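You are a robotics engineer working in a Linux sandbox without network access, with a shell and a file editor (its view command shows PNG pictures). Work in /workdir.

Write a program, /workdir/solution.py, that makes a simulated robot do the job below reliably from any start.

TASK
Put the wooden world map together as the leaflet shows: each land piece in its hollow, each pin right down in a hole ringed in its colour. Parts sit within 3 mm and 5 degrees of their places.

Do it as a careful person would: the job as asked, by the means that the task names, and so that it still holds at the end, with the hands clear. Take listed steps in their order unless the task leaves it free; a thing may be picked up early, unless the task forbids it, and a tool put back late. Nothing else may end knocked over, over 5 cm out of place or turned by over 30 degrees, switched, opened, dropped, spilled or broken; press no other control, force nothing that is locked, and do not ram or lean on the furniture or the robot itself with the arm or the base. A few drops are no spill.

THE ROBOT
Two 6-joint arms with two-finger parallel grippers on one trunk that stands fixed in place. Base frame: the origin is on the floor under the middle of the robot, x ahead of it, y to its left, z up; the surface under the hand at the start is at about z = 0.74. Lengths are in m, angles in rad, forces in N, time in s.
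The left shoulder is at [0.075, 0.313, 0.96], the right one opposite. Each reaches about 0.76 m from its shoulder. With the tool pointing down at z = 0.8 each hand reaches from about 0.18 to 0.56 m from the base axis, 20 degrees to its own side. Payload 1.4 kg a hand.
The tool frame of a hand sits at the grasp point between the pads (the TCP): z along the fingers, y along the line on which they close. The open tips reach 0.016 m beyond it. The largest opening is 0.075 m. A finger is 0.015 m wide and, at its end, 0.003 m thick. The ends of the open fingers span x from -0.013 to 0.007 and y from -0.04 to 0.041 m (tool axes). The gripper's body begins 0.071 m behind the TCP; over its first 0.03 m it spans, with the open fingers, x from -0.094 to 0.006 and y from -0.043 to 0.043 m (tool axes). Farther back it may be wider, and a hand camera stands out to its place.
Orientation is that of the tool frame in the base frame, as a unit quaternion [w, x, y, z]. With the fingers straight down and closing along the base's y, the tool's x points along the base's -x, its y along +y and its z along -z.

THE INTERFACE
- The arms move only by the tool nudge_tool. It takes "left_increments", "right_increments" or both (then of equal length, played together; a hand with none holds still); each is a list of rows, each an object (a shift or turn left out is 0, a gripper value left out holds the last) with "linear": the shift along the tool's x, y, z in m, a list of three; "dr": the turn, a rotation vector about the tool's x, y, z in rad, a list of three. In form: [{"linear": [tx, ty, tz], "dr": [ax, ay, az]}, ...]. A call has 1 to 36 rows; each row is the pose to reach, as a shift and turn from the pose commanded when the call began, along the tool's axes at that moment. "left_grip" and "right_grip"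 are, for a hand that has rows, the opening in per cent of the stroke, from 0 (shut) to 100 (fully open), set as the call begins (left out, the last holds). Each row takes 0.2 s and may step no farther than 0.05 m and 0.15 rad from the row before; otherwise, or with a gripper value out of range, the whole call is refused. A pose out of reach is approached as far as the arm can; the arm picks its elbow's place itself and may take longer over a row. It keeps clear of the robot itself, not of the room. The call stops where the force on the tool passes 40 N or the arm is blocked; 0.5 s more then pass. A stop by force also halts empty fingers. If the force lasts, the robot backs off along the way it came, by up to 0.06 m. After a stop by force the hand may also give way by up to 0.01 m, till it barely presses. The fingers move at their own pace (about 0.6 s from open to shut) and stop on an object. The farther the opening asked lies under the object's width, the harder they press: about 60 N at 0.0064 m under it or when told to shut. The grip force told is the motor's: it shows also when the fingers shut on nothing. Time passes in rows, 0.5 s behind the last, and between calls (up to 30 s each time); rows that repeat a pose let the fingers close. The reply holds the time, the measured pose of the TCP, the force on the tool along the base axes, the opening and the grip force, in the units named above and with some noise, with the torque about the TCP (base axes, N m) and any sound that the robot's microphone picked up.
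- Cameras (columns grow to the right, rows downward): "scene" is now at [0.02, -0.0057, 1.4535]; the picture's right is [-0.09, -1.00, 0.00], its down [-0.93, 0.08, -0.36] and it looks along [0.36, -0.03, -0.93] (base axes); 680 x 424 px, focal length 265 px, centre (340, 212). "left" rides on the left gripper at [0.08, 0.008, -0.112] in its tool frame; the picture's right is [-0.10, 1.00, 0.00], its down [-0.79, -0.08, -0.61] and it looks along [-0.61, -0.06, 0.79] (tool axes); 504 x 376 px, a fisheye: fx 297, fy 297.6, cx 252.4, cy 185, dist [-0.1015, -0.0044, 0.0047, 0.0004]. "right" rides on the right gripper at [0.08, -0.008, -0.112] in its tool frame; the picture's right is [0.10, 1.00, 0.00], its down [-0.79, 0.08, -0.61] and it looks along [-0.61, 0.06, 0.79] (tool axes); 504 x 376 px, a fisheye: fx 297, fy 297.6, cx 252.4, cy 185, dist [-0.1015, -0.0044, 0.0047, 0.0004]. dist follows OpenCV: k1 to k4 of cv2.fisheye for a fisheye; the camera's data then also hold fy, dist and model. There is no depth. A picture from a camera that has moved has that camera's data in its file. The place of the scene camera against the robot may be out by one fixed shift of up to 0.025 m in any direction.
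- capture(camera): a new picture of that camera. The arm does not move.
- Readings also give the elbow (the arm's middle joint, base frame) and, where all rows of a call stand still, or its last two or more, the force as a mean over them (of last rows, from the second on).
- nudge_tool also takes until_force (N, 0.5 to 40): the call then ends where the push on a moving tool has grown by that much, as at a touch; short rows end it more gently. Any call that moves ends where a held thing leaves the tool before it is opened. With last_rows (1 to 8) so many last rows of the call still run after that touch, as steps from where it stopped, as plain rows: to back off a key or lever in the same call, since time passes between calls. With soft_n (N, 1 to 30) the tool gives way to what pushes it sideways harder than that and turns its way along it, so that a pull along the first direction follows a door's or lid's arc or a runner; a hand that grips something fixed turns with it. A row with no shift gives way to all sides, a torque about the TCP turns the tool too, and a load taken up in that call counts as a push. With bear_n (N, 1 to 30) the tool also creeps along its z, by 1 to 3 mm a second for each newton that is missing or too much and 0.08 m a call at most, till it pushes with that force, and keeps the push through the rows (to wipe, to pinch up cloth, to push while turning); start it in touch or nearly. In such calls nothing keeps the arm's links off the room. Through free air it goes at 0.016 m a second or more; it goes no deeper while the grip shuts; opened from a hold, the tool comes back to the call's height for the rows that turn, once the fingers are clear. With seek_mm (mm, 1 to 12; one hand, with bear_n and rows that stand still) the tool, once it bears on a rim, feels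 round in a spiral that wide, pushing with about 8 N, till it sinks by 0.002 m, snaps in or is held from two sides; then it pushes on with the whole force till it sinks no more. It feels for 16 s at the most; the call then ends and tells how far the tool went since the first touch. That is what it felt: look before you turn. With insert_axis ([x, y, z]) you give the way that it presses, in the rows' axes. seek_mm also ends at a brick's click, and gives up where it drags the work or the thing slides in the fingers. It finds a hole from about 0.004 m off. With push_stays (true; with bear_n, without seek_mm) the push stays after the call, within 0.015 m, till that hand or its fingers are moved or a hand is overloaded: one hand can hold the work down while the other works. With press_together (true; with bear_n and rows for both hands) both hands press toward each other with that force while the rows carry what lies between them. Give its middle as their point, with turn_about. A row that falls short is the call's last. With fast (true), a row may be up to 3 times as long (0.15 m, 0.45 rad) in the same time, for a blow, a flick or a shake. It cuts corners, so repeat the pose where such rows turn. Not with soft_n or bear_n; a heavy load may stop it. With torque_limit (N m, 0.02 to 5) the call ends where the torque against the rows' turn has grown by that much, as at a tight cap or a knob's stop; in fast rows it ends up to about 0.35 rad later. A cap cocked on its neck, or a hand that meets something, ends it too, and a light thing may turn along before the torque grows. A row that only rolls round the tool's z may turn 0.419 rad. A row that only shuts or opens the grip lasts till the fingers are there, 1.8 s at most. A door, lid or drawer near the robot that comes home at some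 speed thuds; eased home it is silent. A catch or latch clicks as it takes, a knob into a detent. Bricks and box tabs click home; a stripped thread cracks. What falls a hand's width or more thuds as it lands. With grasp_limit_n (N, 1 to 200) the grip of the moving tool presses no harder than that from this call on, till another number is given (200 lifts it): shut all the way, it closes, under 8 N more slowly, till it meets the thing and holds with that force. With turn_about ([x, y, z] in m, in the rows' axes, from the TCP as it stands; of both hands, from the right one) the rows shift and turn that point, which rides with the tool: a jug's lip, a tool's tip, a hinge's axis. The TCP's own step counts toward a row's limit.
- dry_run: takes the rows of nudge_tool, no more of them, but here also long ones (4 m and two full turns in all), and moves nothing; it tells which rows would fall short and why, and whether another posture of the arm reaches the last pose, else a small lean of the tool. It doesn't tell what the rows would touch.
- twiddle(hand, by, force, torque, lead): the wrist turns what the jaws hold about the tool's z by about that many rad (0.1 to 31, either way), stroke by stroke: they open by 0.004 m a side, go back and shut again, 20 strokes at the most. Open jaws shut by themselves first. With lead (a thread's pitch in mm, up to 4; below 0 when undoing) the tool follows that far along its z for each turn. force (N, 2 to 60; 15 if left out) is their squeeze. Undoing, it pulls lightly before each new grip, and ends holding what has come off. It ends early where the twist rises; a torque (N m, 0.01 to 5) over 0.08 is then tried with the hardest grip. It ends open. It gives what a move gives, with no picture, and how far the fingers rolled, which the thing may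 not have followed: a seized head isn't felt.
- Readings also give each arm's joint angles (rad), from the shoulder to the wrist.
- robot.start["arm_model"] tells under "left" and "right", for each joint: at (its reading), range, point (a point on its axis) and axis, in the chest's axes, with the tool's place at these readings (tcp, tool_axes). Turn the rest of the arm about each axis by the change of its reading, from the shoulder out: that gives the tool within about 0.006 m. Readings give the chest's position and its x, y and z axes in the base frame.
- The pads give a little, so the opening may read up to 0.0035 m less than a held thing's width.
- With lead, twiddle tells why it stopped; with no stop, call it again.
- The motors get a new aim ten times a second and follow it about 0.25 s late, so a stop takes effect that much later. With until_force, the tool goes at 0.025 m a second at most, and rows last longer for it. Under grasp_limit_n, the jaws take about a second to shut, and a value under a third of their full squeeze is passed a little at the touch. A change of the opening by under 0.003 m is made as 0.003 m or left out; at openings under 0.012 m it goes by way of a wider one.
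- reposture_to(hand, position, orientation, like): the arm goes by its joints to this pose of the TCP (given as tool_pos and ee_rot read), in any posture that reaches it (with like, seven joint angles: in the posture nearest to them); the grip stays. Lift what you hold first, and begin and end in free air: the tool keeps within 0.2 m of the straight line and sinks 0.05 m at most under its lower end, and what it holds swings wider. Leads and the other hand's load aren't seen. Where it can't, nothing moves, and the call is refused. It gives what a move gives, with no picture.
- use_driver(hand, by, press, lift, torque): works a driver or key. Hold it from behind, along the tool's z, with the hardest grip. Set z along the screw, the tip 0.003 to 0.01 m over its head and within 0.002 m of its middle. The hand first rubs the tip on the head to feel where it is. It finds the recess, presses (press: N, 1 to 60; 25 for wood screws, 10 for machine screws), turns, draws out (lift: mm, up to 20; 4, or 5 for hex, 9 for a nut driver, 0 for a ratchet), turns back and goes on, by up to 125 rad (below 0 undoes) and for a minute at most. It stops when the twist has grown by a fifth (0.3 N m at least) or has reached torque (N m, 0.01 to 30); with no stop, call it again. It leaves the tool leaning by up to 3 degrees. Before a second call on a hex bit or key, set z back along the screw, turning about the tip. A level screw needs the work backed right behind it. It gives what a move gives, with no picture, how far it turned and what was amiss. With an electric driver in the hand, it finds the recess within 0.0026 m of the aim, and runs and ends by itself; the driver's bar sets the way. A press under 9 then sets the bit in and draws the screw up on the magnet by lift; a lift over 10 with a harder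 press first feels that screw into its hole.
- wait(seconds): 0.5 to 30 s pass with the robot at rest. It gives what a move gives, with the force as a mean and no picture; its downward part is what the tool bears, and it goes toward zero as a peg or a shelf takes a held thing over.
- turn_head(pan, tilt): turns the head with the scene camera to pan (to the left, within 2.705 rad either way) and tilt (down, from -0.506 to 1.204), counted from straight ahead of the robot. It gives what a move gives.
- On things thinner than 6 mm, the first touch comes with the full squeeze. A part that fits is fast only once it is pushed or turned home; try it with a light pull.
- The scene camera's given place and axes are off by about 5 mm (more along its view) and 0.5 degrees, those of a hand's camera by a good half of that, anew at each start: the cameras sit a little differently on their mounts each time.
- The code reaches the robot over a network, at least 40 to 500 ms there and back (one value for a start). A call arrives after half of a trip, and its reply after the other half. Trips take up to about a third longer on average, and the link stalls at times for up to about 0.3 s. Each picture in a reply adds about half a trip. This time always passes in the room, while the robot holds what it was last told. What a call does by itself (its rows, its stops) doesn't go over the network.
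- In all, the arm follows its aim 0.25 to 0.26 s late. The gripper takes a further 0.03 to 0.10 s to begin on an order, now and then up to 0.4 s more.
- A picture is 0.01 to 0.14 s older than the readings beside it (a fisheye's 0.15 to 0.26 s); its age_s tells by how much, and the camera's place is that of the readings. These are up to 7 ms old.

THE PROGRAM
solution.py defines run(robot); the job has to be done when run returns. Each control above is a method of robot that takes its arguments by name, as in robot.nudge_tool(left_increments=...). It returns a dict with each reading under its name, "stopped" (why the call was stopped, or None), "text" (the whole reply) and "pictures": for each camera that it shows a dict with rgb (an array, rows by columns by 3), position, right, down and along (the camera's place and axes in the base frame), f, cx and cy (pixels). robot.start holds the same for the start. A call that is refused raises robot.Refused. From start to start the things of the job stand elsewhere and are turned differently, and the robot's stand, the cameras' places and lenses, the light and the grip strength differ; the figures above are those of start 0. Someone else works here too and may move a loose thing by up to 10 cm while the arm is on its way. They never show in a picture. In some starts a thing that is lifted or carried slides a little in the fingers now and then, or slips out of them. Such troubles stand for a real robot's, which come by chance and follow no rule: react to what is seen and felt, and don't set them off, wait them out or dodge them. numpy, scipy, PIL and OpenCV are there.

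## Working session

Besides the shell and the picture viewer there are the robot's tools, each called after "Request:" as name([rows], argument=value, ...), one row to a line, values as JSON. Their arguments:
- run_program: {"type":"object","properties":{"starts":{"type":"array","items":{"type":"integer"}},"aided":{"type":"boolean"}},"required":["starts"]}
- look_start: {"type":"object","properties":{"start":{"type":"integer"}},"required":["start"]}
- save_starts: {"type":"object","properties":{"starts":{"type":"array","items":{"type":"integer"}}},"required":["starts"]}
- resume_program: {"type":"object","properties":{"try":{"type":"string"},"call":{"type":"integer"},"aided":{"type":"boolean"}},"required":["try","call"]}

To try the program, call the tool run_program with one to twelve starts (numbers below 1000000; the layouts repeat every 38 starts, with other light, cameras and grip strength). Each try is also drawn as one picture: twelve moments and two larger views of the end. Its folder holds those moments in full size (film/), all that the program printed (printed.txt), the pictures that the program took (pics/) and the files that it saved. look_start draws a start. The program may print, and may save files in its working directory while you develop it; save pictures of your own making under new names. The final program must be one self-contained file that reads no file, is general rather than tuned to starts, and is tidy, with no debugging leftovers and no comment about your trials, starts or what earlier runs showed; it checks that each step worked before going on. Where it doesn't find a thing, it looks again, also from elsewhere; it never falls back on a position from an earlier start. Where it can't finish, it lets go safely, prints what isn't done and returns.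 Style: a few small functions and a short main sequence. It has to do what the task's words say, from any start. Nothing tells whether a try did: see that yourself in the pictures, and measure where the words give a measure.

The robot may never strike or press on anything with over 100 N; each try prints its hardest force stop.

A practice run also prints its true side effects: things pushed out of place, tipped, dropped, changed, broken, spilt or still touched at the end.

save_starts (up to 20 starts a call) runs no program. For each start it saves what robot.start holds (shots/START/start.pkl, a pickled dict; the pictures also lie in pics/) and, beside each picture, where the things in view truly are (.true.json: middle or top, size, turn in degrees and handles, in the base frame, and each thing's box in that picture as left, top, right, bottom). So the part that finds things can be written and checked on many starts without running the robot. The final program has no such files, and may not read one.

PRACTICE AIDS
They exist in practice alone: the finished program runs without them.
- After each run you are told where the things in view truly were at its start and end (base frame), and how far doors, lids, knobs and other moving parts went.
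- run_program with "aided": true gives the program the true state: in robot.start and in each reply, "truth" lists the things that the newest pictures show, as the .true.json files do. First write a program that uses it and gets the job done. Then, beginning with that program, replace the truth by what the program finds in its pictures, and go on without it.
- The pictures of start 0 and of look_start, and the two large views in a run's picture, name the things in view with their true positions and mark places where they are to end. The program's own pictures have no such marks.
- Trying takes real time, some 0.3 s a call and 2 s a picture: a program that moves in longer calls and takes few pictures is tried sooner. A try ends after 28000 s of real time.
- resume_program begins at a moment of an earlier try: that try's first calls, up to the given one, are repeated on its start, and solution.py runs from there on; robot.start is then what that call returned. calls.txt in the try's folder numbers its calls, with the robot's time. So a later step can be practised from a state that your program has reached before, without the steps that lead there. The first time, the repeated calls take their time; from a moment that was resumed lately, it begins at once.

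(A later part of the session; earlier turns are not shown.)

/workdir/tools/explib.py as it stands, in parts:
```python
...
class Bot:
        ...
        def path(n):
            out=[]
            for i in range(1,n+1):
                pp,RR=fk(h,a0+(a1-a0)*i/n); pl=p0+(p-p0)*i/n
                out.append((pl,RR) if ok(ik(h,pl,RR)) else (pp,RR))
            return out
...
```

```bash
cd /workdir && sed -n 1,330p solution.py | cut -c1-130
```

```text
"""Puts the wooden world map together: each land piece into its hollow, then each pin into a ring of its colour.

Poses are 4 x 4 matrices in the base frame. Lengths are in metres, except in the drawings, which are in millimetres.
"""
import contextlib
import itertools
import re

import cv2
import numpy as np
from scipy.optimize import least_squares
from scipy.spatial import KDTree
from scipy.spatial.transform import Rotation

TABLE = 0.74
BOARD_TOP, SEA_LAYER, HOLLOW_DEPTH, HOLLOW_PLAY = 0.018, 0.0045, 0.004, 0.00075
RING_RADIUS, KNOB_RADIUS, KNOB_HEIGHT = 0.0075, 0.007, 0.018
HEAD_RADIUS, HEAD_LENGTH, SHAFT_LENGTH, TOP_ROUNDING = 0.006, 0.018, 0.012, 0.0005
RIGHT_DOWN, NEARLY_DOWN, PIN_PUSHES, TIME_ALLOWED = 0.0014, 0.003, (30.0, 35.0), 6000

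# The pieces in the leaflet's order, drawn on the board (x east, y north). A tint is log(red/green), log(blue/green).
PIECES = {
    'Greenland': dict(tint=(0.06, -0.13), outline=[
        -75.4, 87.5, -70.0, 74.8, -59.5, 66.6, -53.1, 73.2, -29.9, 83.1, -31.8, 96.5, -34.0, 99.5, -75.8, 99.5,
        -90.3, 94.6, -90.3, 92.6]),
    'South America': dict(tint=(0.14, -0.33), holes=[('green', -75.35, -37.66)], outline=[
        -99.9, -8.6, -103.1, -28.3, -91.9, -48.3, -96.3, -92.3, -86.9, -99.2, -82.7, -81.9, -73.7, -75.9, -63.0, -60.1,
        -53.5, -51.1, -47.7, -29.2, -65.6, -19.3, -77.5, -7.9, -91.7, -2.2]),
    'North America': dict(tint=(0.35, -0.48), knob=(-127.59, 61.88),
                          holes=[('red', -140.37, 36.22), ('blue', -108.47, 34.79)], outline=[
        -198.7, 67.5, -199.0, 60.1, -185.5, 64.3, -167.5, 63.9, -154.6, 50.6, -154.0, 35.7, -139.6, 15.5, -129.3, 5.5,
        -107.8, -5.4, -105.7, -2.8, -109.4, 2.1, -109.5, 10.4, -119.0, 9.9, -119.9, 18.8, -108.1, 21.8, -103.1, 20.4,
        -87.7, 43.7, -72.9, 55.0, -82.8, 67.6, -97.9, 70.1, -105.1, 58.8, -115.9, 65.3, -104.1, 78.4, -119.1, 84.9,
        -158.0, 82.1, -191.4, 83.4, -205.7, 75.7]),
    'Australia': dict(tint=(0.33, -0.41), holes=[('blue', 151.09, -54.98)], outline=[
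        127.9, -71.0, 146.5, -68.9, 157.9, -77.0, 170.6, -75.8, 175.4, -57.5, 161.7, -35.2, 156.9, -36.4, 145.3, -36.1,
        125.5, -52.5]),
    'Europe': dict(tint=(0.14, -0.30), holes=[('red', 36.7, 59.53)], outline=[
        -16.2, 38.3, -2.2, 39.5, 2.9, 41.7, 19.1, 33.1, 27.0, 38.5, 50.1, 42.8, 62.3, 54.9, 63.3, 79.4, 42.3, 78.0,
        25.9, 83.5, 9.1, 79.1, -1.6, 65.8, 2.9, 61.7, 2.7, 59.4, -11.4, 50.4, -11.7, 44.8, -18.8, 42.1]),
    'Africa': dict(tint=(0.28, -0.52), knob=(9.3, 4.19), holes=[('yellow', 23.68, -43.65)], outline=[
        -26.8, 14.9, -27.6, 0.5, -16.9, -14.9, 2.1, -16.6, 7.2, -29.2, 6.3, -47.0, 16.2, -72.0, 32.2, -60.5,
        40.9, -42.7, 40.2, -27.7, 53.7, -4.4, 43.9, -1.0, 31.4, 24.9, 15.8, 25.8, 4.7, 34.1, -14.3, 32.6]),
    'Asia': dict(tint=(0.39, -0.47), knob=(103.92, 59.52),
                 holes=[('yellow', 83.78, 20.13), ('green', 122.89, 25.86)], outline=[
        49.7, 1.5, 66.5, 13.7, 76.9, 9.2, 82.2, -5.5, 100.1, 9.5, 110.6, -12.9, 122.1, -3.4, 120.6, 6.4, 124.5, 8.9,
        137.4, 22.4, 137.9, 32.2, 144.2, 32.1, 146.1, 36.5, 158.9, 48.8, 161.0, 62.3, 173.7, 63.7, 178.6, 54.4,
        186.8, 65.7, 203.8, 70.7, 205.9, 80.9, 127.3, 86.9, 115.6, 93.6, 81.0, 86.3, 69.1, 78.9, 66.5, 51.2,
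        53.2, 38.1, 32.5, 33.4]),
}
HOLDER = dict(tint=(0.26, -0.40), thick=0.018, outline=[-72, -34, 72, -34, 72, 34, -72, 34],
              holes=[(None, x, y) for x in (-54, -18, 18, 54) for y in (-18, 18)])
BOARD_RIM = [-225, -120, 225, -120, 225, 120, -225, 120]
PIN_TINTS = {'yellow': (0.2, -1.2), 'green': (-0.45, -0.6), 'blue': (-0.33, 0.5), 'red': (1.2, -0.3)}

# The change of red, green and blue that is expected when going outward across an edge.
OFF_WOOD, ONTO_WOOD, DARKER = (-1, 0, 0.85), (1, 0, -0.75), (-0.3, -0.3, -0.3)
OFF_RING = {'red': (-0.3, 1, 0.6), 'blue': (1, 0.3, -1), 'green': (1, -0.5, 0.3), 'yellow': (-0.2, -0.8, 1)}
OFF_PIN = {'red': (-0.7, 1, 0.3), 'blue': (0.7, 0.4, -1), 'green': (0.7, -1, 0.5), 'yellow': (-0.4, -0.6, 1)}

# A finger's outline as its camera sees it, in the tool frame; y counts outward from the pad.
FINGER = np.array([[7.4, 17.4, -35.1], [7.3, 7.5, -11.0], [7.2, 2.2, 19.1], [4.9, 0.1, 16.7], [-6.6, -0.3, 13.6],
                   [-42.9, 1.8, -27.1]]) / 1000
TIP, PAD_HALF, STROKE = 0.016, 0.0065, 0.075
BASE_PLATE = np.array([[-0.1, -0.44], [0.165, -0.44], [0.165, 0.44], [-0.1, 0.44]])
PLATE_UNDERSIDE, PLATE_TOP = 0.785, 0.86
ARM_FOOT = np.array([0.06, 0.3, 0.96])
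FLIP = np.diag([-1.0, 1.0, -1.0, 1.0])


class Setback(Exception):
    """A step didn't work; the part has to be looked for and taken up anew."""


# ---------------------------------------------------------------- geometry

def shift(x=0.0, y=0.0, z=0.0):
    x, y, z = np.broadcast_arrays(x, y, z)
    pose = np.tile(np.eye(4), x.shape + (1, 1))
    pose[..., :3, 3] = np.stack([x, y, z], -1)
    return pose


def turn(axis, angle):
    pose = np.tile(np.eye(4), np.shape(angle) + (1, 1))
    i, j = ('xyz'.index(axis) + 1) % 3, ('xyz'.index(axis) + 2) % 3
    pose[..., i, i] = pose[..., j, j] = np.cos(angle)
    pose[..., j, i], pose[..., i, j] = np.sin(angle), -np.sin(angle)
    return pose


def from_twist(twist):
    pose = shift(*twist[:3])
    pose[:3, :3] = Rotation.from_rotvec(twist[3:]).as_matrix()
    return pose


def to_twist(pose):
    return np.concatenate([pose[..., :3, 3], Rotation.from_matrix(pose[..., :3, :3]).as_rotvec()], -1)


def apply(pose, points):
    return points @ np.swapaxes(pose[..., :3, :3], -1, -2) + pose[..., None, :3, 3]


def heading(pose):
    return np.arctan2(pose[1, 0], pose[0, 0])


def levelled(pose, z=TABLE):
    return shift(*pose[:2, 3], z) @ turn('z', heading(pose))


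def at_height(points, z):
    return np.column_stack([points, np.broadcast_to(z, len(points))])


def norm(vectors):
    return np.linalg.norm(vectors, axis=-1)


inv = np.linalg.inv


def inside(polygon, points):
    a, b = polygon, np.roll(polygon, -1, 0)
    x, y = points[:, :1], points[:, 1:2]
    crossing = a[:, 0] + (y - a[:, 1]) * (b[:, 0] - a[:, 0]) / (b[:, 1] - a[:, 1] + 1e-12)
    return (((a[:, 1] > y) != (b[:, 1] > y)) & (crossing > x)).sum(1) % 2 == 1


def along(corners, step, margin, closed=True):
    """Points along a polygon's sides, kept off its corners, with the sides' directions."""
    points, directions = [], []
    for a, b in zip(corners, np.roll(corners, -1, 0) if closed else corners[1:]):
        length = norm(b - a)
        count = max(1, int((length - 2 * margin) / step) + 1)
        points.append((a + b) / 2 + np.outer(np.arange(count) - (count - 1) / 2, b - a) * step / length)
        directions.append(np.tile((b - a) / length, (count, 1)))
    return np.vstack(points), np.vstack(directions)


def outward(directions):
    return np.column_stack([directions[:, 1], -directions[:, 0]])


def widened(polygon, by):
    sides = np.roll(polygon, -1, 0) - polygon
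    after = outward(sides / norm(sides)[:, None])
    before = np.roll(after, 1, 0)
    return polygon + by * (after + before) / np.maximum(1 + (after * before).sum(1), 0.5)[:, None]


def filled(polygon, step=0.002):
    grid = np.mgrid[tuple(slice(a, b, step) for a, b in zip(polygon.min(0), polygon.max(0)))].reshape(2, -1).T
    return np.vstack([grid[inside(polygon, grid)], along(polygon, step, 0)[0]])


def rectangle(near, far, half_width):
    return np.array([[near, -half_width], [far, -half_width], [far, half_width], [near, half_width]])


def circle(count=32):
    """Points of the unit circle and the directions in which it runs there."""
    angles = np.arange(count) * 2 * np.pi / count
    return np.column_stack([np.cos(angles), np.sin(angles)]), np.column_stack([-np.sin(angles), np.cos(angles)])


def cylinder(radius, bottom, top):
    return np.vstack([at_height(filled(radius * circle(12)[0]), z) for z in np.linspace(bottom, top, 6)])


def edge(points, directions, change, keep=slice(None)):
    """Rows of an edge model: a point, the edge's direction (anticlockwise as seen) and the change of colour."""
    directions = directions if directions.shape[1] == 3 else at_height(directions, 0)
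    return np.column_stack([points, directions, np.tile(change, (len(points), 1))])[keep]


def carried(edges, pose):
    return np.column_stack([apply(pose, edges[:, :3]), edges[:, 3:6] @ pose[:3, :3].T, edges[:, 6:]])


def pointing_down(direction, lean):
    """The tool's attitude with its fingers down, leaning toward the given compass direction."""
    return turn('z', direction) @ turn('y', -np.asarray(lean)) @ FLIP


# ---------------------------------------------------------------- the things on the table

class Thing:
    """Something with a pose, which it keeps relative to whatever it is in: a place, a part or a hand."""

    def __init__(self, name, pose=None, within=None):
        self.name, self.offset, self.within = name, pose, within

    @property
    def pose(self):
        if self.within is None:
            return self.offset
        return None if self.within.pose is None else self.within.pose @ self.offset

    def put(self, pose, within=None):
        self.offset, self.within = pose if within is None else inv(within.pose) @ pose, within

    def is_in(self, other):
        return self is other or isinstance(self.within, Thing) and self.within.is_in(other) or self.within is other


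class Place(Thing):
    """Where a part may be put: a hollow, a hole or a spot on the bare table."""

    def __init__(self, name, pose, within=None, depth=0.0, colour=None):
        super().__init__(name, pose, within)
        self.depth, self.colour = depth, colour
        self.cloud = cylinder(RING_RADIUS + 0.001, 0, 0)


class Slab(Thing):
    """A flat wooden part: a land piece or the pin holder. Its frame is in the middle of its underside."""

    def __init__(self, name, outline, tint, holes=(), knob=None, thick=0.014, board=None):
        super().__init__(name)
        outline = np.reshape(outline, (-1, 2)) / 1000
        middle = (outline.min(0) + outline.max(0)) / 2
        self.thick, self.outline = thick, outline - middle
        self.tints = [tint] + [PIN_TINTS[hue] for hue in PIN_TINTS if any(hole[0] in (hue, None) for hole in holes)]
        self.holes = [Place('hole in ' + name, shift(*np.divide(at, 1000) - middle, thick), self, SHAFT_LENGTH, colour)
                      for colour, *at in holes]
        self.knob = None if knob is None else np.array(knob) / 1000 - middle
        self.hollow = Place('hollow', shift(*middle, BOARD_TOP - HOLLOW_DEPTH), board, HOLLOW_DEPTH)
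        self.cloud = np.vstack([at_height(filled(self.outline), z) for z in (0, thick / 2, thick)])
        if knob is not None:
            self.cloud = np.vstack([self.cloud, cylinder(KNOB_RADIUS, thick, thick + KNOB_HEIGHT) + [*self.knob, 0]])
        self.border = along(widened(self.outline, -0.00013), 0.0015, 0.001)
        self.under_top, self.marks = shift(z=-thick), at_height(self.outline, 0)

    def edges(self, eye, foot=True):
        points, directions = self.border
        out = outward(directions)
        facing = ((eye[:2] - points) * out).sum(1)
        side = facing * self.thick / norm(eye - at_height(points, 0)) ** 2 > 0.01
        beside = points + (eye[:2] - points) * (np.sign(facing) * self.thick / eye[2])[:, None]
        clear = ~inside(self.outline, beside + 0.002 * out) & ~inside(self.outline, (points + beside) / 2 + 0.001 * out)
        rows = [edge(at_height(points, self.thick), directions, OFF_WOOD, (facing < 0) & clear),
                edge(at_height(points, 0.0007), directions, OFF_WOOD, side & clear & foot),
                edge(at_height(points, self.thick), directions, DARKER, side)]
        ring, around = circle(24)
        rows += [edge(apply(hole.offset, at_height(RING_RADIUS * ring, 0)), around, OFF_RING[hole.colour])
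                 for hole in self.holes if hole.colour]
        rows = np.vstack(rows)
        for z in np.linspace(0, KNOB_HEIGHT, 3) + self.thick if self.knob is not None else ():
            sight = rows[:, :2] + (eye[:2] - rows[:, :2]) * ((z - rows[:, 2]) / (eye[2] - rows[:, 2]))[:, None]
            rows = rows[norm(sight - self.knob) > KNOB_RADIUS + 0.0025]
        return rows


class Pin(Thing):
    """A map pin. Its frame is under its head, with z toward the head's top. Its outline is that of a lying head."""

    thick, outline = HEAD_RADIUS, rectangle(-HEAD_LENGTH / 2, HEAD_LENGTH / 2, HEAD_RADIUS)
    under_top = turn('y', np.pi / 2) @ shift(z=-HEAD_LENGTH / 2)
    marks = np.array([[0, 0, -SHAFT_LENGTH]])

    def __init__(self, colour):
        super().__init__(colour + ' pin')
        self.colour, self.tints, self.last_hole = colour, [PIN_TINTS[colour]], None
        self.cloud = np.vstack([cylinder(HEAD_RADIUS, 0, HEAD_LENGTH), cylinder(0.002, -SHAFT_LENGTH, 0)])

    def edges(self, eye, foot=True):
        ring, around = circle(56)
        radius, rounding = 0.00565, 0.0005
        near = ring @ eye[:2] - radius
        rows = []
        for z, way in ((HEAD_LENGTH - rounding, 1), (rounding, -1))[:1 + foot]:
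            end_seen = way * (eye[2] - z) > 0
            shown = (near if not end_seen else -near) > 0.2 * norm(eye[:2])
            directions = around * (way if end_seen else -way)
            rows.append(edge(at_height(radius * ring, z), directions, OFF_PIN[self.colour], shown))
        across = np.array([-eye[1], eye[0]]) / norm(eye[:2])
        heights = np.linspace(0.002 if foot else 0.008, HEAD_LENGTH - 0.002, 14)
        for way in (1, -1):
            rows.append(edge(at_height(np.tile(way * radius * across, (14, 1)), heights),
                             np.tile([0, 0, way], (14, 1)), OFF_PIN[self.colour]))
        return np.vstack(rows)


class Board(Thing):
    """The board with its hollows and their pieces. Its frame is in the middle of its underside."""

    def __init__(self):
        super().__init__('board')
        self.pieces = [Slab(name, board=self, **drawing) for name, drawing in PIECES.items()]
        self.outline = np.reshape(BOARD_RIM, (-1, 2)) / 1000
        self.hollows = {piece: widened(piece.outline, HOLLOW_PLAY) + piece.hollow.offset[:2, 3]
                        for piece in self.pieces}
        self.cloud, self.marks = at_height(filled(self.outline), BOARD_TOP), at_height(self.outline, BOARD_TOP)

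    def edges(self, eye, foot=True):
        points, directions = along(self.outline, 0.004, 0.003)
        facing = ((eye[:2] - points) * outward(directions)).sum(1)
        rows = [edge(at_height(points, BOARD_TOP - SEA_LAYER * (facing > 0)), directions, ONTO_WOOD,
                     (facing < -0.01) | (facing > 0.04))]
        for piece, hollow in self.hollows.items():
            if piece.within is piece.hollow:
                seat = piece.hollow.offset @ piece.offset
                rows.append(carried(piece.edges(apply(inv(seat), eye[None])[0], foot=False)[::3], seat))
                continue
            points, directions = along(hollow, 0.002, 0.0012)
            out = outward(directions)
            far = ((eye[:2] - points) * out).sum(1) < 0
            beside = points + (eye[:2] - points) * (np.where(far, 1, -1) * HOLLOW_DEPTH / (eye[2] - BOARD_TOP))[:, None]
            clear = inside(hollow, beside - 0.001 * out) & inside(hollow, beside - 0.003 * out)
            rows.append(edge(at_height(points, BOARD_TOP - SEA_LAYER * far), directions, OFF_WOOD, clear))
        return np.vstack(rows)


class Leaflet(Thing):
    """The standing leaflet as an obstacle. Its frame is at its foot, with x toward its back."""

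    FACE = np.array([[0, -0.21, 0], [0.1406, -0.21, 0.265], [0.1406, 0.21, 0.265], [0, 0.21, 0]])

    def __init__(self):
        super().__init__('leaflet')
        ground = filled(rectangle(-0.006, 0.2, 0.212))
        self.cloud = at_height(ground, np.minimum(2 * (ground[:, 0] + 0.008), 0.28))

    def edges(self, eye, foot=True):
        return edge(*along(self.FACE, 0.005, 0.005), DARKER)
```

```bash
cd /workdir && for s in 784 787 772 780 786 794 777 769 767 768 782 761; do python - <<EOF
import glob,os,itertools
f=sorted(glob.glob('runs/066_start$s/pics/*.png'),key=lambda f:int(os.path.basename(f).split('_')[0]))
seq=[(os.path.basename(x).split('_')[1][0],int(os.path.basename(x).split('_')[0])) for x in f][3:]
out=[]
for k,g in itertools.groupby(seq,key=lambda t:t[0]):
    g=list(g); out.append(f"{k}{len(g)}@{g[0][1]}")
print($s,' '.join(out))
EOF
done; cat tools/zoom.py | head -20; cat tools/full.py | head
```

```text
784 s1@6 l8@9 r8@33 s1@56 l1@59 s1@63 l28@66 r34@155 l1@262 r7@267 l1@292 r8@295 l8@320 r2@350 l9@362 r2@395 l13@407 r2@459 l8@472 r1@503 l9@514 r1@548 l43@560 r1@729 l2@733 r1@738
787 s1@6 l8@10 r8@34 s1@57 l1@60 s1@64 l1@67 s1@71 l3@74 r8@84 l10@111 r1@144 l14@149 r13@189 l1@226 r39@233 l8@353 r9@380 l8@417 r9@444 l12@480 r9@535 l19@573 r2@650 l7@662 r2@686 l7@698 r2@722 l8@734 r2@762 l7@774 r9@802
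772 s1@6 l8@10 r8@35 s1@58 l8@61 r1@91 l8@95 r1@123 l9@128 r8@155 l1@183 r24@188 l7@262 r1@289 l8@299 r2@327 l7@341 r2@367 l7@380 r2@407 l7@420 r2@447 l7@459 r2@485 l8@499 r2@528 l7@540 r1@566 l1@579 r2@584 l2@590 r3@598
780 s1@6 l8@10 r8@34 s1@57 l1@60 s1@64 l2@67 s1@73 l2@76 s1@82 l2@85 s1@91 l33@93 r10@193 l1@224 r27@230 l1@314 r9@318 l8@344 r2@373 l8@388 r2@416 l20@428 r2@509 l19@520 r1@594 l7@597 r2@623 l31@637 r1@750 l2@755 r1@760
786 s1@6 l8@10 r8@34 s1@57 l1@60 s1@64 l8@67 s1@88 l2@91 r8@99 l20@126 r1@194 l7@199 r36@223 l7@327 r2@353 l7@367 r2@392 l7@405 r2@430 l7@443 r2@468 l7@480 r2@506 l7@517 r2@543 l19@556 r2@634 l9@646 r8@683
794 s1@5 l8@9 r8@34 s1@57 l1@60 s1@64 l9@68 r8@104 l11@130 r1@166 l8@170 r35@196 l7@300 r2@326 l7@338 r2@366 l7@381 r2@407 l3@419 r1@439 l17@443 r2@504 l7@516 r2@541 l7@553 r2@580 l8@591 r1@625 l7@629 r1@655 l1@668 r2@674 l1@681 r4@685
777 s1@6 l8@10 r8@34 s1@57 l1@60 s1@64 l1@67 s1@70 l8@73 r1@101 l18@105 r31@159 s1@252 r2@254 s1@259 r9@261 l7@288 r2@313 l8@326 r2@356 l8@369 r2@398 l15@410 r2@469 l7@481 r2@507 l37@519 r1@661 l2@665 r4@671
769 s1@5 l8@9 r8@33 s1@56 l1@59 s1@63 l8@66 r1@96 l8@100 r1@129 l8@134 r32@159 l8@257 r2@286 l7@299 r2@325 l7@337 r2@362 l20@374 r2@457 l7@469 r2@494 l8@507 r2@536 l8@547 r2@576 l11@588 r1@627 l1@637 r2@643 l1@649 r4@653
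767 s1@6 l8@9 r8@33 s1@56 l1@59 s1@63 l10@66 r1@101 l19@106 r36@163 l7@273 r2@299 l8@311 r2@340 l7@352 r2@379 l19@390 r2@473 l7@484 r2@509 l28@521 r1@630 l2@635 r4@642
768 s1@6 l8@9 r8@32 s1@55 l1@58 s1@62 l8@65 r1@95 l10@99 r1@134 l10@139 r37@168 l7@278 r2@304 l10@316 r2@352 l7@363 r2@389 l8@400 r2@429 l8@442 r2@471 l8@483 r2@512 l18@525 r1@591 l8@601 r1@628 l1@639 r2@644 l1@650 r4@654
782 s1@6 l8@10 r8@34 s1@57 l1@60 s1@64 l29@67 r32@154 l7@254 r2@280 l7@292 r2@317 l8@330 r2@360 l22@372 r2@462 l7@475 r2@500 l17@512 r1@571 l13@581 r4@625
761 s1@5 l8@8 r8@32 s1@55 l8@58 r1@89 l8@93 r1@123 l9@127 r43@154 l7@275 r2@303 l7@316 r2@342 l7@354 r2@380 l7@393 r2@418 l7@431 r2@458 l8@471 r2@499 l8@511 r2@541 l9@554 r2@591 l1@596 r4@600
"""zoom.py RUN from to [half] [scale]: crops round the fingertips"""
import cv2,numpy as np,glob,sys
sys.path.insert(0,'/workdir/tools'); from mont import mont
h=int(sys.argv[4]) if len(sys.argv)>4 else 60; sc=float(sys.argv[5]) if len(sys.argv)>5 else 2.5
fs=[f for f in sorted(glob.glob(f'/workdir/runs/{sys.argv[1]}/pics/*.png'),key=lambda f:int(f.split('/')[-1].split('_')[0])) if int(sys.argv[2])<=int(f.split('/')[-1].split('_')[0])<=int(sys.argv[3]) and 'scene' not in f]
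cv2.imwrite('/workdir/v/m.png',mont([(255*(cv2.imread(f)[135-h:135+h,252-h:252+h]/255.)**0.65).astype('uint8') for f in fs],6,sc,[f.split('/')[-1][:-4] for f in fs]))
"""full.py RUN scale cols idx...: montage of whole pictures"""
import cv2,glob,sys
sys.path.insert(0,'/workdir/tools'); from mont import mont
fs=[glob.glob(f'/workdir/runs/{sys.argv[1]}/pics/{int(k):03d}_*.png')[0] for k in sys.argv[4:]]
cv2.imwrite('/workdir/v/m.png',mont([cv2.resize((255*(cv2.imread(f)/255.)**0.7).astype('uint8'),(504,376)) for f in fs],int(sys.argv[3]),float(sys.argv[2]),[f.split('/')[-1][:-4] for f in fs]))
```

```bash
cd /workdir && idx(){ ls runs/$1/pics/*.png | sed 's#.*/##; s#_.*##' | awk -v a=$2 -v b=$3 '$1+0>=a && $1+0<=b' | sort -n | uniq | tr '\n' ' '; }; python tools/full.py 066_start777 0.5 5 $(idx 066_start777 215 268) && cp v/m.png v/m1.png; python tools/full.py 066_start780 0.5 5 $(idx 066_start780 152 190) && cp v/m.png v/m2.png
```

```text
(no output)
```

View /workdir/v/m1.png

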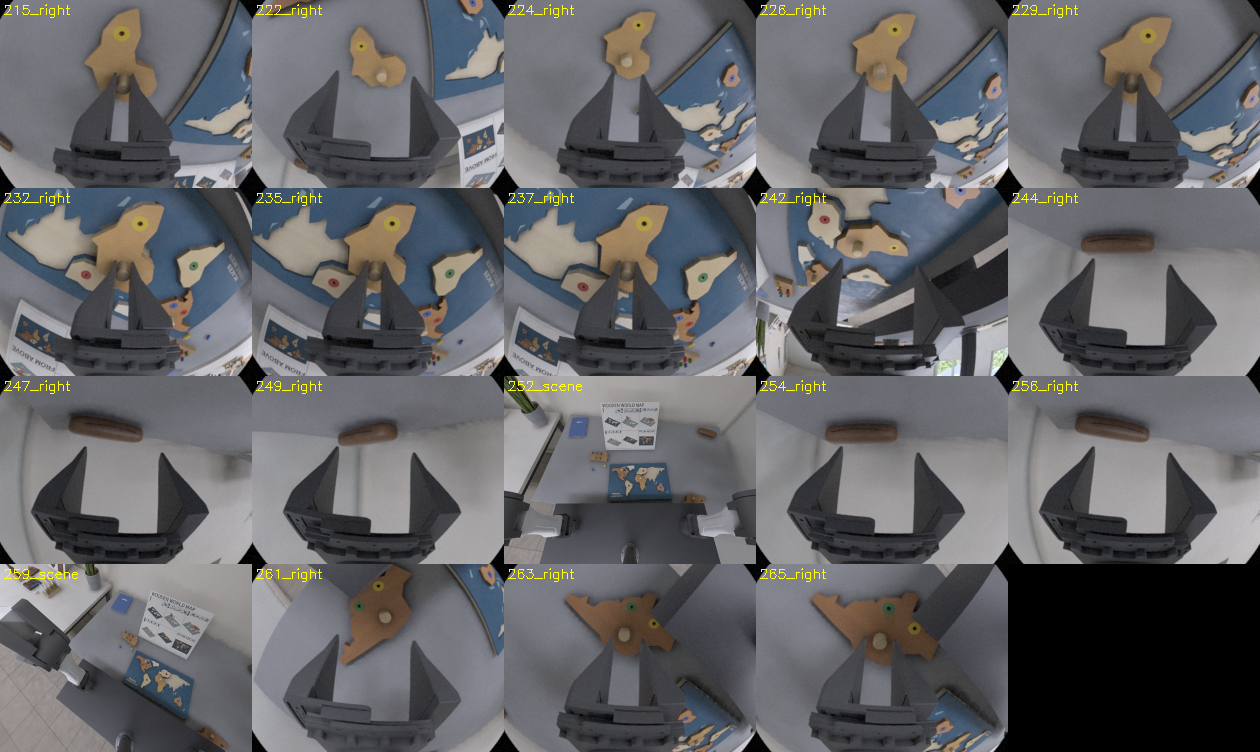

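View /workdir/v/m2.png

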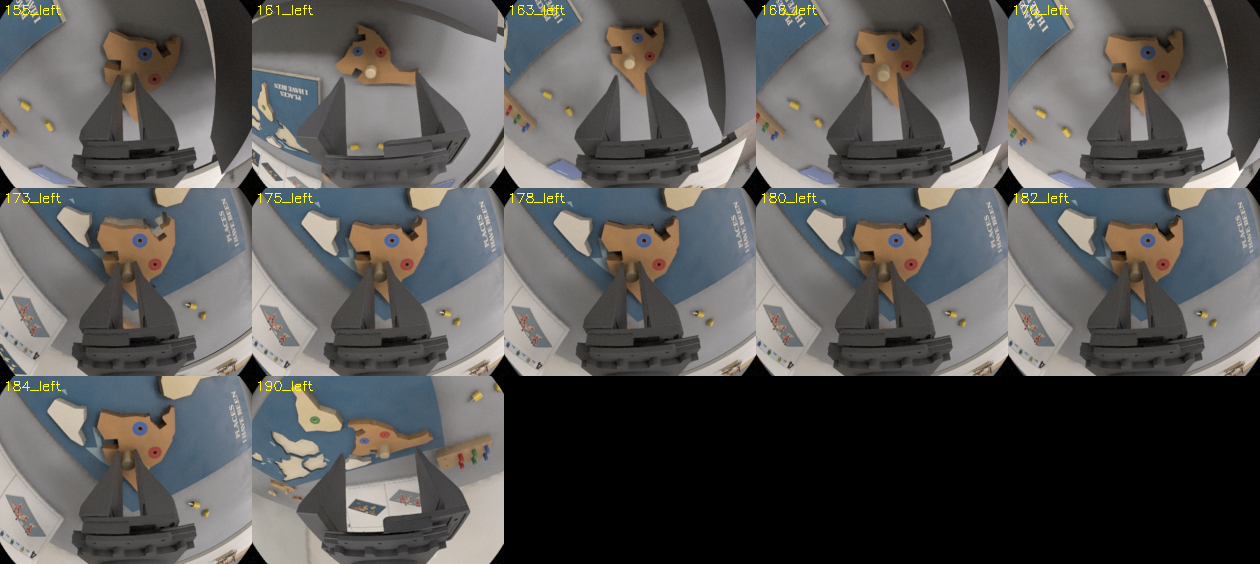

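```bash
cd /workdir && sed -n 1425,1818p solution.py
```

```text
        for point, looks in self.places_to_look(thing):
            if any(self.recognise(view, thing, point) for view in self.views_of(point, looks)):
                return True
        return False


# ---------------------------------------------------------------- handling the parts

def sight(work, arm, part, tool):
    """Looks at a part again; gives the tool's pose for the grasp, moved along. A pin gets lined up by the fingers."""
    before = part.pose
    if not work.refresh(arm.look(), part) or norm(misfit(part, before)[:, :2]).max() > 0.025:
        raise Setback('the %s is no longer where it was' % part.name)
    moved = part.pose @ inv(before) @ tool
    return shift(*(moved - tool)[:3, 3]) @ tool if isinstance(part, Pin) else moved


def descend(arm, tool, within):
    arm.reach(tool, within)
    if norm(arm.tool[:3, 3] - tool[:3, 3]) > within + 0.003:
        raise Setback("the fingers of the %s hand don't get down" % arm.name)


def shut_on(arm, part, width):
    arm.grip(0)
    if not (2 * HEAD_RADIUS if isinstance(part, Pin) else width) - 0.005 < arm.opening < width + 0.003:
        arm.grip(open_width(width))
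        raise Setback('the fingers missed the %s' % part.name)


def grasp(work, arm, part, tool, width):
    """Shuts the fingers on a piece or a standing pin, guided by the hand's camera."""
    tool = sight(work, arm, part, tool)
    descend(arm, shift(z=0.022) @ tool, 0.0045)
    descend(arm, sight(work, arm, part, tool), 0.0013)
    shut_on(arm, part, width)
    work.refresh(arm.look(), part.within if isinstance(part, Pin) else part)
    if isinstance(part, Pin):
        part.put(arm.tool @ lined_up(inv(arm.tool) @ part.pose))


def grasp_lying(work, arm, pin, tool, width):
    """Shuts the fingers on a lying pin. They first feel for the ground, whose height tells how far off the pin lies."""
    hold = inv(pin.pose) @ tool
    tool = sight(work, arm, pin, tool)
    arm.touch_down(tool)
    felt = shift(z=(arm.tool - tool)[2, 3] + 0.0014)
    pin.put(felt @ pin.pose)
    arm.rise(HOVER)
    tool = sight(work, arm, pin, felt @ tool)
    descend(arm, shift(z=0.018) @ tool, 0.0045)
    descend(arm, tool, 0.0013)
    shut_on(arm, pin, width)
    pin.put(shift(*(tool - arm.tool)[:3, 3]) @ arm.tool @ inv(hold))


def lined_up(pin_in_hand):
    """A pin's pose in the tool frame once the pads have squared it and centred it between them."""
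    axis, middle = pin_in_hand[:3, 2], (pin_in_hand @ shift(z=HEAD_LENGTH / 2))[:3, 3]
    return from_twist([*middle * [1, 0, 1], *np.cross(axis, axis * [1, 0, 1])]) @ shift(*-middle) @ pin_in_hand


def pose_for(work, arm, part, place):
    """The part's pose in a place, relative to that, which suits the way it is held."""
    holds, heights = (inv(part.offset)[None], np.array([arm.opening])), height_map(work.things(but=arm))
    for leeway in (0, 0.002, 0.004):
        tools, costs = grasp_costs(arm, heights, part, place.pose, holds, leeway)
        if np.isfinite(costs[0]):
            return inv(place.pose) @ tools[0] @ part.offset
    raise Setback("the %s can't be put into the %s as it is held" % (part.name, place.name))


def compare(work, arm, part, place):
    """Measures the held part and its place in one picture; tells whether the place is still there.

    A pin, or a pale piece high in front of the leaflet, may not stand out; it is then taken to be held as before.
    """
    view = arm.look()
    seen = work.refresh(view, part) or isinstance(part, Pin) or work.refresh(view, part, [0.006] * 3 + [0.2] * 3)
    high_up = (part.pose - place.pose)[2, 3] > 0.018
    if arm.opening < 0.005 or not (seen or high_up or work.refresh(view, part, least_share=0.3)):
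        raise Setback('the %s has slipped in the fingers' % part.name)
    return work.refresh(view, place)


def hover(work, arm, part, place):
    """Brings the held part over its place; gives the pose that it is to have in there."""
    for _ in range(3):
        seat = pose_for(work, arm, part, place)
        work.travel(arm, shift(z=place.depth + 0.02) @ place.pose @ seat @ inv(part.offset))
        if compare(work, arm, part, place):
            return seat
        if not (work.confirm if place in work.holes else work.locate)(place.within):
            break
    raise Setback('the %s is not to be seen' % place.name)


def lower(arm, part, target, heights, force=0.0):
    """Takes the held part to each height above a target in turn, then bears straight down on it with a light force."""
    aims = arm.joints_for(shift(z=heights) @ target @ inv(part.offset))
    arm.go([*aims, aims[-1] + arm.lead(part.pose[:3, 3], [0, 0, -force])], 0.004)


def measure(work, arm, part, place, seat):
    """How far the held part is from its seat, along the base's axes."""
    if not compare(work, arm, part, place):
        raise Setback('the %s is not to be seen' % place.name)
    return misfit(part, place.pose @ seat).mean(0)


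def spiral(attempt, size):
    """How far beside its place to aim a part: not at all at first, then ever farther and to all sides."""
    return size * np.sqrt(max(attempt - 1, 0)) * circle(13)[0][5 * attempt % 13]


def has_dropped_in(arm, piece, off):
    """Whether a held piece with this misfit is in its hollow, as deep as the fingertips beside it let it go."""
    tips = apply(inv(piece.offset), hand_cloud(arm.opening)[0])[:, 2].min()
    off = off - [0, 0, np.clip(SEA_LAYER - tips, 0, 0.001)]
    ray = (piece.pose - arm.tool @ arm.mount)[:3, 3]
    return norm(apparent(off[None], ray))[0] < 0.002 and off[2] < HOLLOW_DEPTH - 0.0012


def fit_piece(work, arm, piece, hollow, seat):
    """Lowers the held piece into its hollow. After a landing on the rim it is lifted and aimed anew."""
    target = hollow.pose @ seat
    lower(arm, piece, target, [hollow.depth + 0.003])
    off = measure(work, arm, piece, hollow, seat)
    floor = np.clip(hollow.depth + 0.004 - off[2], -0.004, 0)
    for attempt in range(14):
        yaw = heading(inv(hollow.pose @ seat) @ piece.pose)
        target = shift(*0.8 * (spiral(attempt, 0.0004) - off[:2])) @ target @ turn('z', -0.8 * yaw)
        lower(arm, piece, target, (hollow.depth + 0.008, floor + hollow.depth - 0.001, floor - 0.008))
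        off = measure(work, arm, piece, hollow, seat)
        if has_dropped_in(arm, piece, off):
            return
    raise Setback("%s doesn't go into its hollow" % piece.name)


def push_in(work, arm, pin, hole, height, forces):
    """Pushes the held pin down from a height; tells whether it may be let go, as it is in or its hole has moved.

    If it doesn't sink, it stands on the rim, and the rim's height tells how far from the camera it truly is.
    """
    for force in forces:
        arm.push(pin.pose[:3, 3], height, [[0, 0, -force]] * 5)
        if not compare(work, arm, pin, hole):
            return True
        off = misfit(pin, hole.pose)[0]
        if norm(off[:2]) > 0.008 or off[2] < max(height - 0.002, 0.6 * hole.depth):
            return norm(off[:2]) < 0.008
    sunk, ray = hole.depth - off[2], (pin.pose - arm.tool @ arm.mount)[:3, 3]
    if abs(sunk) < 0.004:
        pin.put(shift(*sunk * ray * ray[2] / (ray @ ray)) @ pin.pose, arm)
    return sunk > 0.004 and norm(off[:2]) < 0.0025


def stick_pin(work, arm, pin, hole, seat):
    """Sets the held pin's point into a hole and pushes it in. After a landing on the rim it is aimed anew."""
    target, lean, forces = hole.pose @ seat, arm.tool[:2, 2], PIN_PUSHES if hole.colour else (2.0,)
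    pin.last_hole, near = hole, hole.depth + 0.005
    lower(arm, pin, target, [near])
    off = measure(work, arm, pin, hole, seat)
    if off[2] < hole.depth - 0.0015 and norm(off[:2]) < 0.003 and push_in(work, arm, pin, hole, off[2], forces):
        return
    rim = hole.depth + np.clip(near - off[2], -0.007, 0.003)
    for attempt in range(14):
        aside = spiral(attempt, 0.0015)
        target = shift(*0.8 * (aside - 0.004 * lean * (lean @ lean) - off[:2])) @ target
        lower(arm, pin, target, (near + 0.007, rim - 0.001, rim - 0.005), forces[0] / 6)
        off = measure(work, arm, pin, hole, seat)
        entered = off[2] < hole.depth + min(0.0004 * attempt - 0.002, 0) and norm(off[:2]) < 0.003 + norm(aside)
        if entered and push_in(work, arm, pin, hole, off[2], forces):
            return
        arm.rise(max(hole.depth - off[2], 0) + 0.01)
        if norm(off[:2]) > 0.008:
            lower(arm, pin, target, (near + 0.007, near))
            off = measure(work, arm, pin, hole, seat)
    raise Setback("the %s doesn't go into the %s" % (pin.name, hole.name))


def push_on(work, arm, pin, hole):
    """Sets a held pin that is part way in upright, turning it about its point, and pushes it in."""
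    point = apply(pin.pose, pin.marks)[0]
    upright = from_twist([*point, *np.cross(pin.pose[:3, 2], [0, 0, 1])]) @ shift(*-point) @ arm.tool
    arm.go([arm.aim + arm.joints_for(upright) - arm.joints], 0.003)
    return push_in(work, arm, pin, hole, min(misfit(pin, hole.pose)[0, 2], 0.009), PIN_PUSHES)


def let_go(arm, part, place=None):
    part.put(part.pose, place)
    arm.play([arm.joints] * 2)
    arm.grip(open_width(arm.opening))
    arm.rise(HOVER)


def take(work, part, goal):
    """Grasps a part in a way that suits its goal; gives the arm and the place to go to next."""
    heights = height_map(thing for thing in work.things() if thing is not part)
    arm, tool, width, place = first_leg(work.arms, heights, part, part.holds, goal, lambda: work.stops(part, goal))
    work.travel(arm, shift(z=HOVER) @ tool, open_width(width))
    (grasp_lying if isinstance(part, Pin) and part.within is None else grasp)(work, arm, part, tool, width)
    part.put(part.pose, arm)
    return arm, place


def deliver(work, arm, part, place):
    work.lift(arm, 0.04)
    seat = hover(work, arm, part, place)
    if place.depth:
        (stick_pin if isinstance(part, Pin) else fit_piece)(work, arm, part, place, seat)
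    else:
        arm.touch_down(place.pose @ seat @ inv(part.offset))


def carry(work, part, goal):
    """Takes a part one leg toward its goal. A pin that is part way in is pushed on, held so that it can't tilt."""
    part_way_in = isinstance(part, Pin) and part.within is goal
    arm, place = take(work, part, goal)
    if part_way_in and push_on(work, arm, part, goal):
        place = goal
    else:
        deliver(work, arm, part, place)
    let_go(arm, part, place if place.depth else None)


def press_home(work, pin):
    """Presses on a pin's head with the shut fingertips, rocking them a little so that it settles upright."""
    pin.put(settled(pin), pin.within)
    heights = height_map(work.things(but=pin))
    arm, tool, *_ = first_leg(work.arms, heights, pin, columns(ways_to_press()), pin.within)
    work.travel(arm, shift(z=0.03) @ tool, 0.0)
    before = pin.pose
    if work.refresh(arm.look(), pin.within):
        descend(arm, shift(*(pin.pose - before)[:3, 3] + [0, 0, 0.004]) @ tool, 0.0013)
        rocking = 7 * np.array([[0, 0], *circle(5)[0], [1, 0], [0, 0]])
        force = min(PIN_PUSHES) if sits_in(pin, pin.within) else max(PIN_PUSHES)
        way = 0.007 + min(pin.offset[2, 3], NEARLY_DOWN)
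        arm.push(pin.pose[:3, 3] + [0, 0, HEAD_LENGTH], way, at_height(rocking, -force))
        arm.rise(0.03)


def verify(work, part):
    if part.within is not None and not work.confirm(part):
        raise Setback("the %s doesn't sit right" % part.name)


def advance(work, part, goal):
    """Does the next things that bring a part nearer to its goal, and looks whether they worked.

    Every pin is pressed home. One that seems to stand high is looked at first, as it may stand beside its hole.
    """
    if part.within is not goal:
        carry(work, part, goal)
        if work.stands_high(part):
            verify(work, part)
    if work.stands_high(part):
        carry(work, part, goal)
    if part.within in work.holes:
        press_home(work, part)
    verify(work, part)


def put_aside(work, arm, part):
    """Sets a part down, as it is held, on a free spot of the table in easy reach."""
    spots = work.free_spots(part, np.array([0.4, 0.4 * arm.side]), 0.04)
    down = shift(*spots.T, TABLE - apply(part.pose, part.cloud)[:, 2].min())[:, None]
    tools = (down @ turn('z', [0, 0.8, -0.8, 1.6, -1.6]) @ shift(*-part.pose[:2, 3]) @ arm.tool).reshape(-1, 4, 4)
    tools = tools[np.isfinite(posture_cost(arm, tools))]
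    tools = tools[clearance(height_map(work.things(but=arm)), tools, hand_cloud(open_width(arm.opening))) > -0.006]
    if not len(tools):
        raise Setback('there is no room to put the %s down' % part.name)
    work.travel(arm, shift(z=0.04) @ tools[0])
    arm.touch_down(tools[0])
    let_go(arm, part)


def free_hands(work):
    """After a setback: lifts the hands clear, and puts down what they still hold."""
    for arm in list(work.unparked):
        part = work.part_in(arm)
        if part is None:
            arm.grip(arm.opening + 0.006)
        work.lift(arm, max(TABLE + 0.1 - arm.tool[2, 3], 0))
        if part is not None and arm.opening > 0.005:
            put_aside(work, arm, part)
        elif part is not None:
            part.put(levelled(part.pose, TABLE + part.thick) @ part.under_top)


def bring(work, part, goal):
    """Takes a part to its goal. After a setback it is looked for and taken up anew, maybe with another hold."""
    troubled = False
    for _ in range(8):
        try:
            if troubled or any(work.part_in(arm) for arm in work.arms):
                free_hands(work)
            if troubled and goal in work.holes and goal.is_in(work.board):
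                work.confirm(goal.within)
            if work.time_is_up() or not goal.is_in(work.board):
                return
            if (troubled or part.within is None) and not work.locate(part):
                return
            if not sits_in(part, goal):
                advance(work, part, goal)
            if sits_in(part, goal):
                return
            troubled = False
        except Setback as setback:
            part.holds[2] += work.chance.uniform(0, 0.7, len(part.holds[2]))
            troubled = True
    if isinstance(part, Pin) and part.within is None:
        part.put(None)


# ---------------------------------------------------------------- the job

def get_bearings(work):
    for pan in (0, 0.3, -0.3):
        try:
            work.survey(pan)
            work.calibrate()
            work.survey()
            work.locate(work.holder)
            for pin in work.pins:
                if pin.pose is None:
                    work.locate(pin)
            return True
        except Setback as setback:
            print('Looking again:', setback)
    return False


def place_pieces(work):
    for piece in work.pieces:
        if piece.within is not piece.hollow:
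            bring(work, piece, piece.hollow)
    return all(piece.within is piece.hollow for piece in work.pieces)


def place_pins(work):
    """Fills the holes farthest from the holder first, while no pins stand in the way of the leaning hand."""
    holes = [hole for hole in work.holes if hole.is_in(work.board)]
    source = work.board if work.holder.pose is None else work.holder
    done = []
    for hole in sorted(holes, key=lambda hole: -norm(hole.pose[:2, 3] - source.pose[:2, 3])):
        pins = [pin for pin in work.pins if pin.colour == hole.colour and pin.within not in done]
        pin = min(pins, key=lambda pin: (pin.within is not hole, pin.within in work.holes, pin.pose is None))
        if work.part_in(hole) in (None, pin) and not sits_in(pin, hole):
            bring(work, pin, hole)
        if not hole.is_in(work.board):
            return
        done.append(hole)


def inspect(work):
    """Looks at every piece and its pins once more; what doesn't sit right counts as loose again."""
    for piece in work.pieces:
        if piece.within is piece.hollow:
            parts = [piece] + [pin for pin in work.pins if pin.is_in(piece)]
            for view in work.views_of(piece.pose[:3, 3], 1, SIDE_LOOK):
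                parts = [part for part in parts if not work.check(view, part)]
            for part in parts:
                if part.is_in(work.board):
                    work.confirm(part)


def undone(work):
    loose = [piece.name for piece in work.pieces if piece.within is not piece.hollow]
    return loose + ['the %s pin of %s' % (hole.colour, hole.within.name) for hole in work.holes
                    if not any(sits_in(pin, hole) for pin in work.pins)]


def clear_off(work):
    """Puts down whatever is still held and takes both arms away from the map."""
    for _ in range(3):
        with contextlib.suppress(Setback):
            free_hands(work)
            work.park()
            return


def run(robot):
    work = Workplace(robot)
    for attempt in range(4 if get_bearings(work) else 0):
        with contextlib.suppress(Setback):
            if place_pieces(work) or attempt:
                place_pins(work)
            free_hands(work)
            inspect(work)
            if not undone(work):
                break
    clear_off(work)
    print('Not done: ' + ', '.join(undone(work)) if undone(work) else 'The map is complete.')
```

```bash
cd /workdir && cat tools/build.py | head -40; python - <<'EOF'
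import ast,collections,re
src=open('solution.py').read(); t=ast.parse(src)
words=collections.Counter(re.findall(r'[A-Za-z_]\w*',src))
for n in ast.walk(t):
    if isinstance(n,(ast.FunctionDef,ast.ClassDef)) and words[n.name]<2: print('unused def',n.name)
for n in t.body:
    if isinstance(n,ast.Assign):
        for x in ast.walk(n.targets[0]):
            if isinstance(x,ast.Name) and words[x.id]<2: print('unused const',x.id)
for f in ast.walk(t):
    if isinstance(f,ast.FunctionDef):
        loads={x.id for x in ast.walk(f) if isinstance(x,ast.Name) and isinstance(x.ctx,ast.Load)}
        stores={x.id for x in ast.walk(f) if isinstance(x,ast.Name) and isinstance(x.ctx,ast.Store)}|{a.arg for a in f.args.args}|{h.name for h in ast.walk(f) if isinstance(h,ast.ExceptHandler) and h.name}
        u=stores-loads-{'_','self'}
        if u: print(f.name,u)
attrs_s={x.attr for x in ast.walk(t) if isinstance(x,ast.Attribute) and isinstance(x.ctx,ast.Store)}
attrs_l={x.attr for x in ast.walk(t) if isinstance(x,ast.Attribute) and isinstance(x.ctx,ast.Load)}
print(attrs_s-attrs_l)
EOF
grep -n -i "start\b\|trial\|earlier run\|open(\|print(" solution.py | cut -c1-140
```

```text
import sys,glob,re,argparse,pickle,base64
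p=argparse.ArgumentParser(); p.add_argument('exp',nargs='*'); p.add_argument('--final',action='store_true'); p.add_argument('--resume',nargs=2)
p.add_argument('--calls',type=int,default=750); p.add_argument('--setbacks',type=int,default=8); A=p.parse_args()
s=''.join(open(f).read() for f in sorted(glob.glob('/workdir/src/[a-z]_*.py')))
if A.final:
    s=''.join(l for l in s.splitlines(True) if not re.search(r'(^\s*|: )note\(',l))
else:
    s+='\nMAX_CALLS, MAX_SETBACKS, RESUME = %d, %d, None\n'%(A.calls,A.setbacks)
    if A.resume:
        st=pickle.load(open(glob.glob(f'/workdir/runs/{A.resume[0]}*')[0]+'/states.pkl','rb'))[int(A.resume[1])]
        s+='import pickle, base64\nRESUME = pickle.loads(base64.b64decode(%r))\n'%base64.b64encode(pickle.dumps(st))
    s+=open('/workdir/tools/shim.py').read()
    for a in A.exp: s+='\n'+open(a).read()
compile(s,'solution.py','exec')
open('/workdir/solution.py','w').write(s.rstrip('\n')+'\n'); print(len(s.splitlines()),'lines')
unused def run
bring {'setback'}
edges {'foot'}
edges {'foot', 'eye'}
set()
432:        blind, start, share = self.hidden_by(hide), pose, 0.0
438:                return start, 0.0
447:            miss, moved = offsets / 2, np.append(to_twist(inv(start) @ pose), 0)[:len(spread)]
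747:        self.take(robot.start)
749:        self.mount = inv(forward(self.base, self.joints)) @ View(robot.start['pictures'][name]).pose
806:    def between(self, start, goal, step):
807:        """Joint aims from start to goal that move the tool by no more than a step each."""
808:        poses = forward(self.base, np.linspace(start, goal, 21))
811:        return np.linspace(start, goal, count + 1)[1:]
880:        view = View(dict(self.robot.start['pictures'][self.name], rgb=rgb), self.mount)
1055:    (tools, start), (last_tools, end) = costs_at(part.pose), costs_at(goal.pose)
1057:    if (start + own + costs).min() > 1.8 and np.isfinite(start).any():
1063:    total = start + own + costs + onward[:, None]
1277:        start = np.concatenate([self.board.pose[:2, 3], [heading(self.board.pose)], *(arm.slack for arm in self.arms)])
1289:        left = misses(least_squares(misses, start, loss='soft_l1', x_scale=0.01).x)
1754:            print('Looking again:', setback)
1818:    print('Not done: ' + ', '.join(undone(work)) if undone(work) else 'The map is complete.')
```

```bash
cd /workdir && python - <<'EOF'
p='tools/build.py'; s=open(p).read()
s=s.replace("""note\\(',l))
""","""note\\(',l))
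    s=s.replace('except Setback as setback:\\n            part.holds','except Setback:\\n            part.holds')
""",1)
open(p,'w').write(s)
EOF
python tools/build.py --final && diff final_066.py solution.py; cp solution.py final_067.py
```

```text
1818 lines
1733c1733
<         except Setback as setback:
---
>         except Setback:
```

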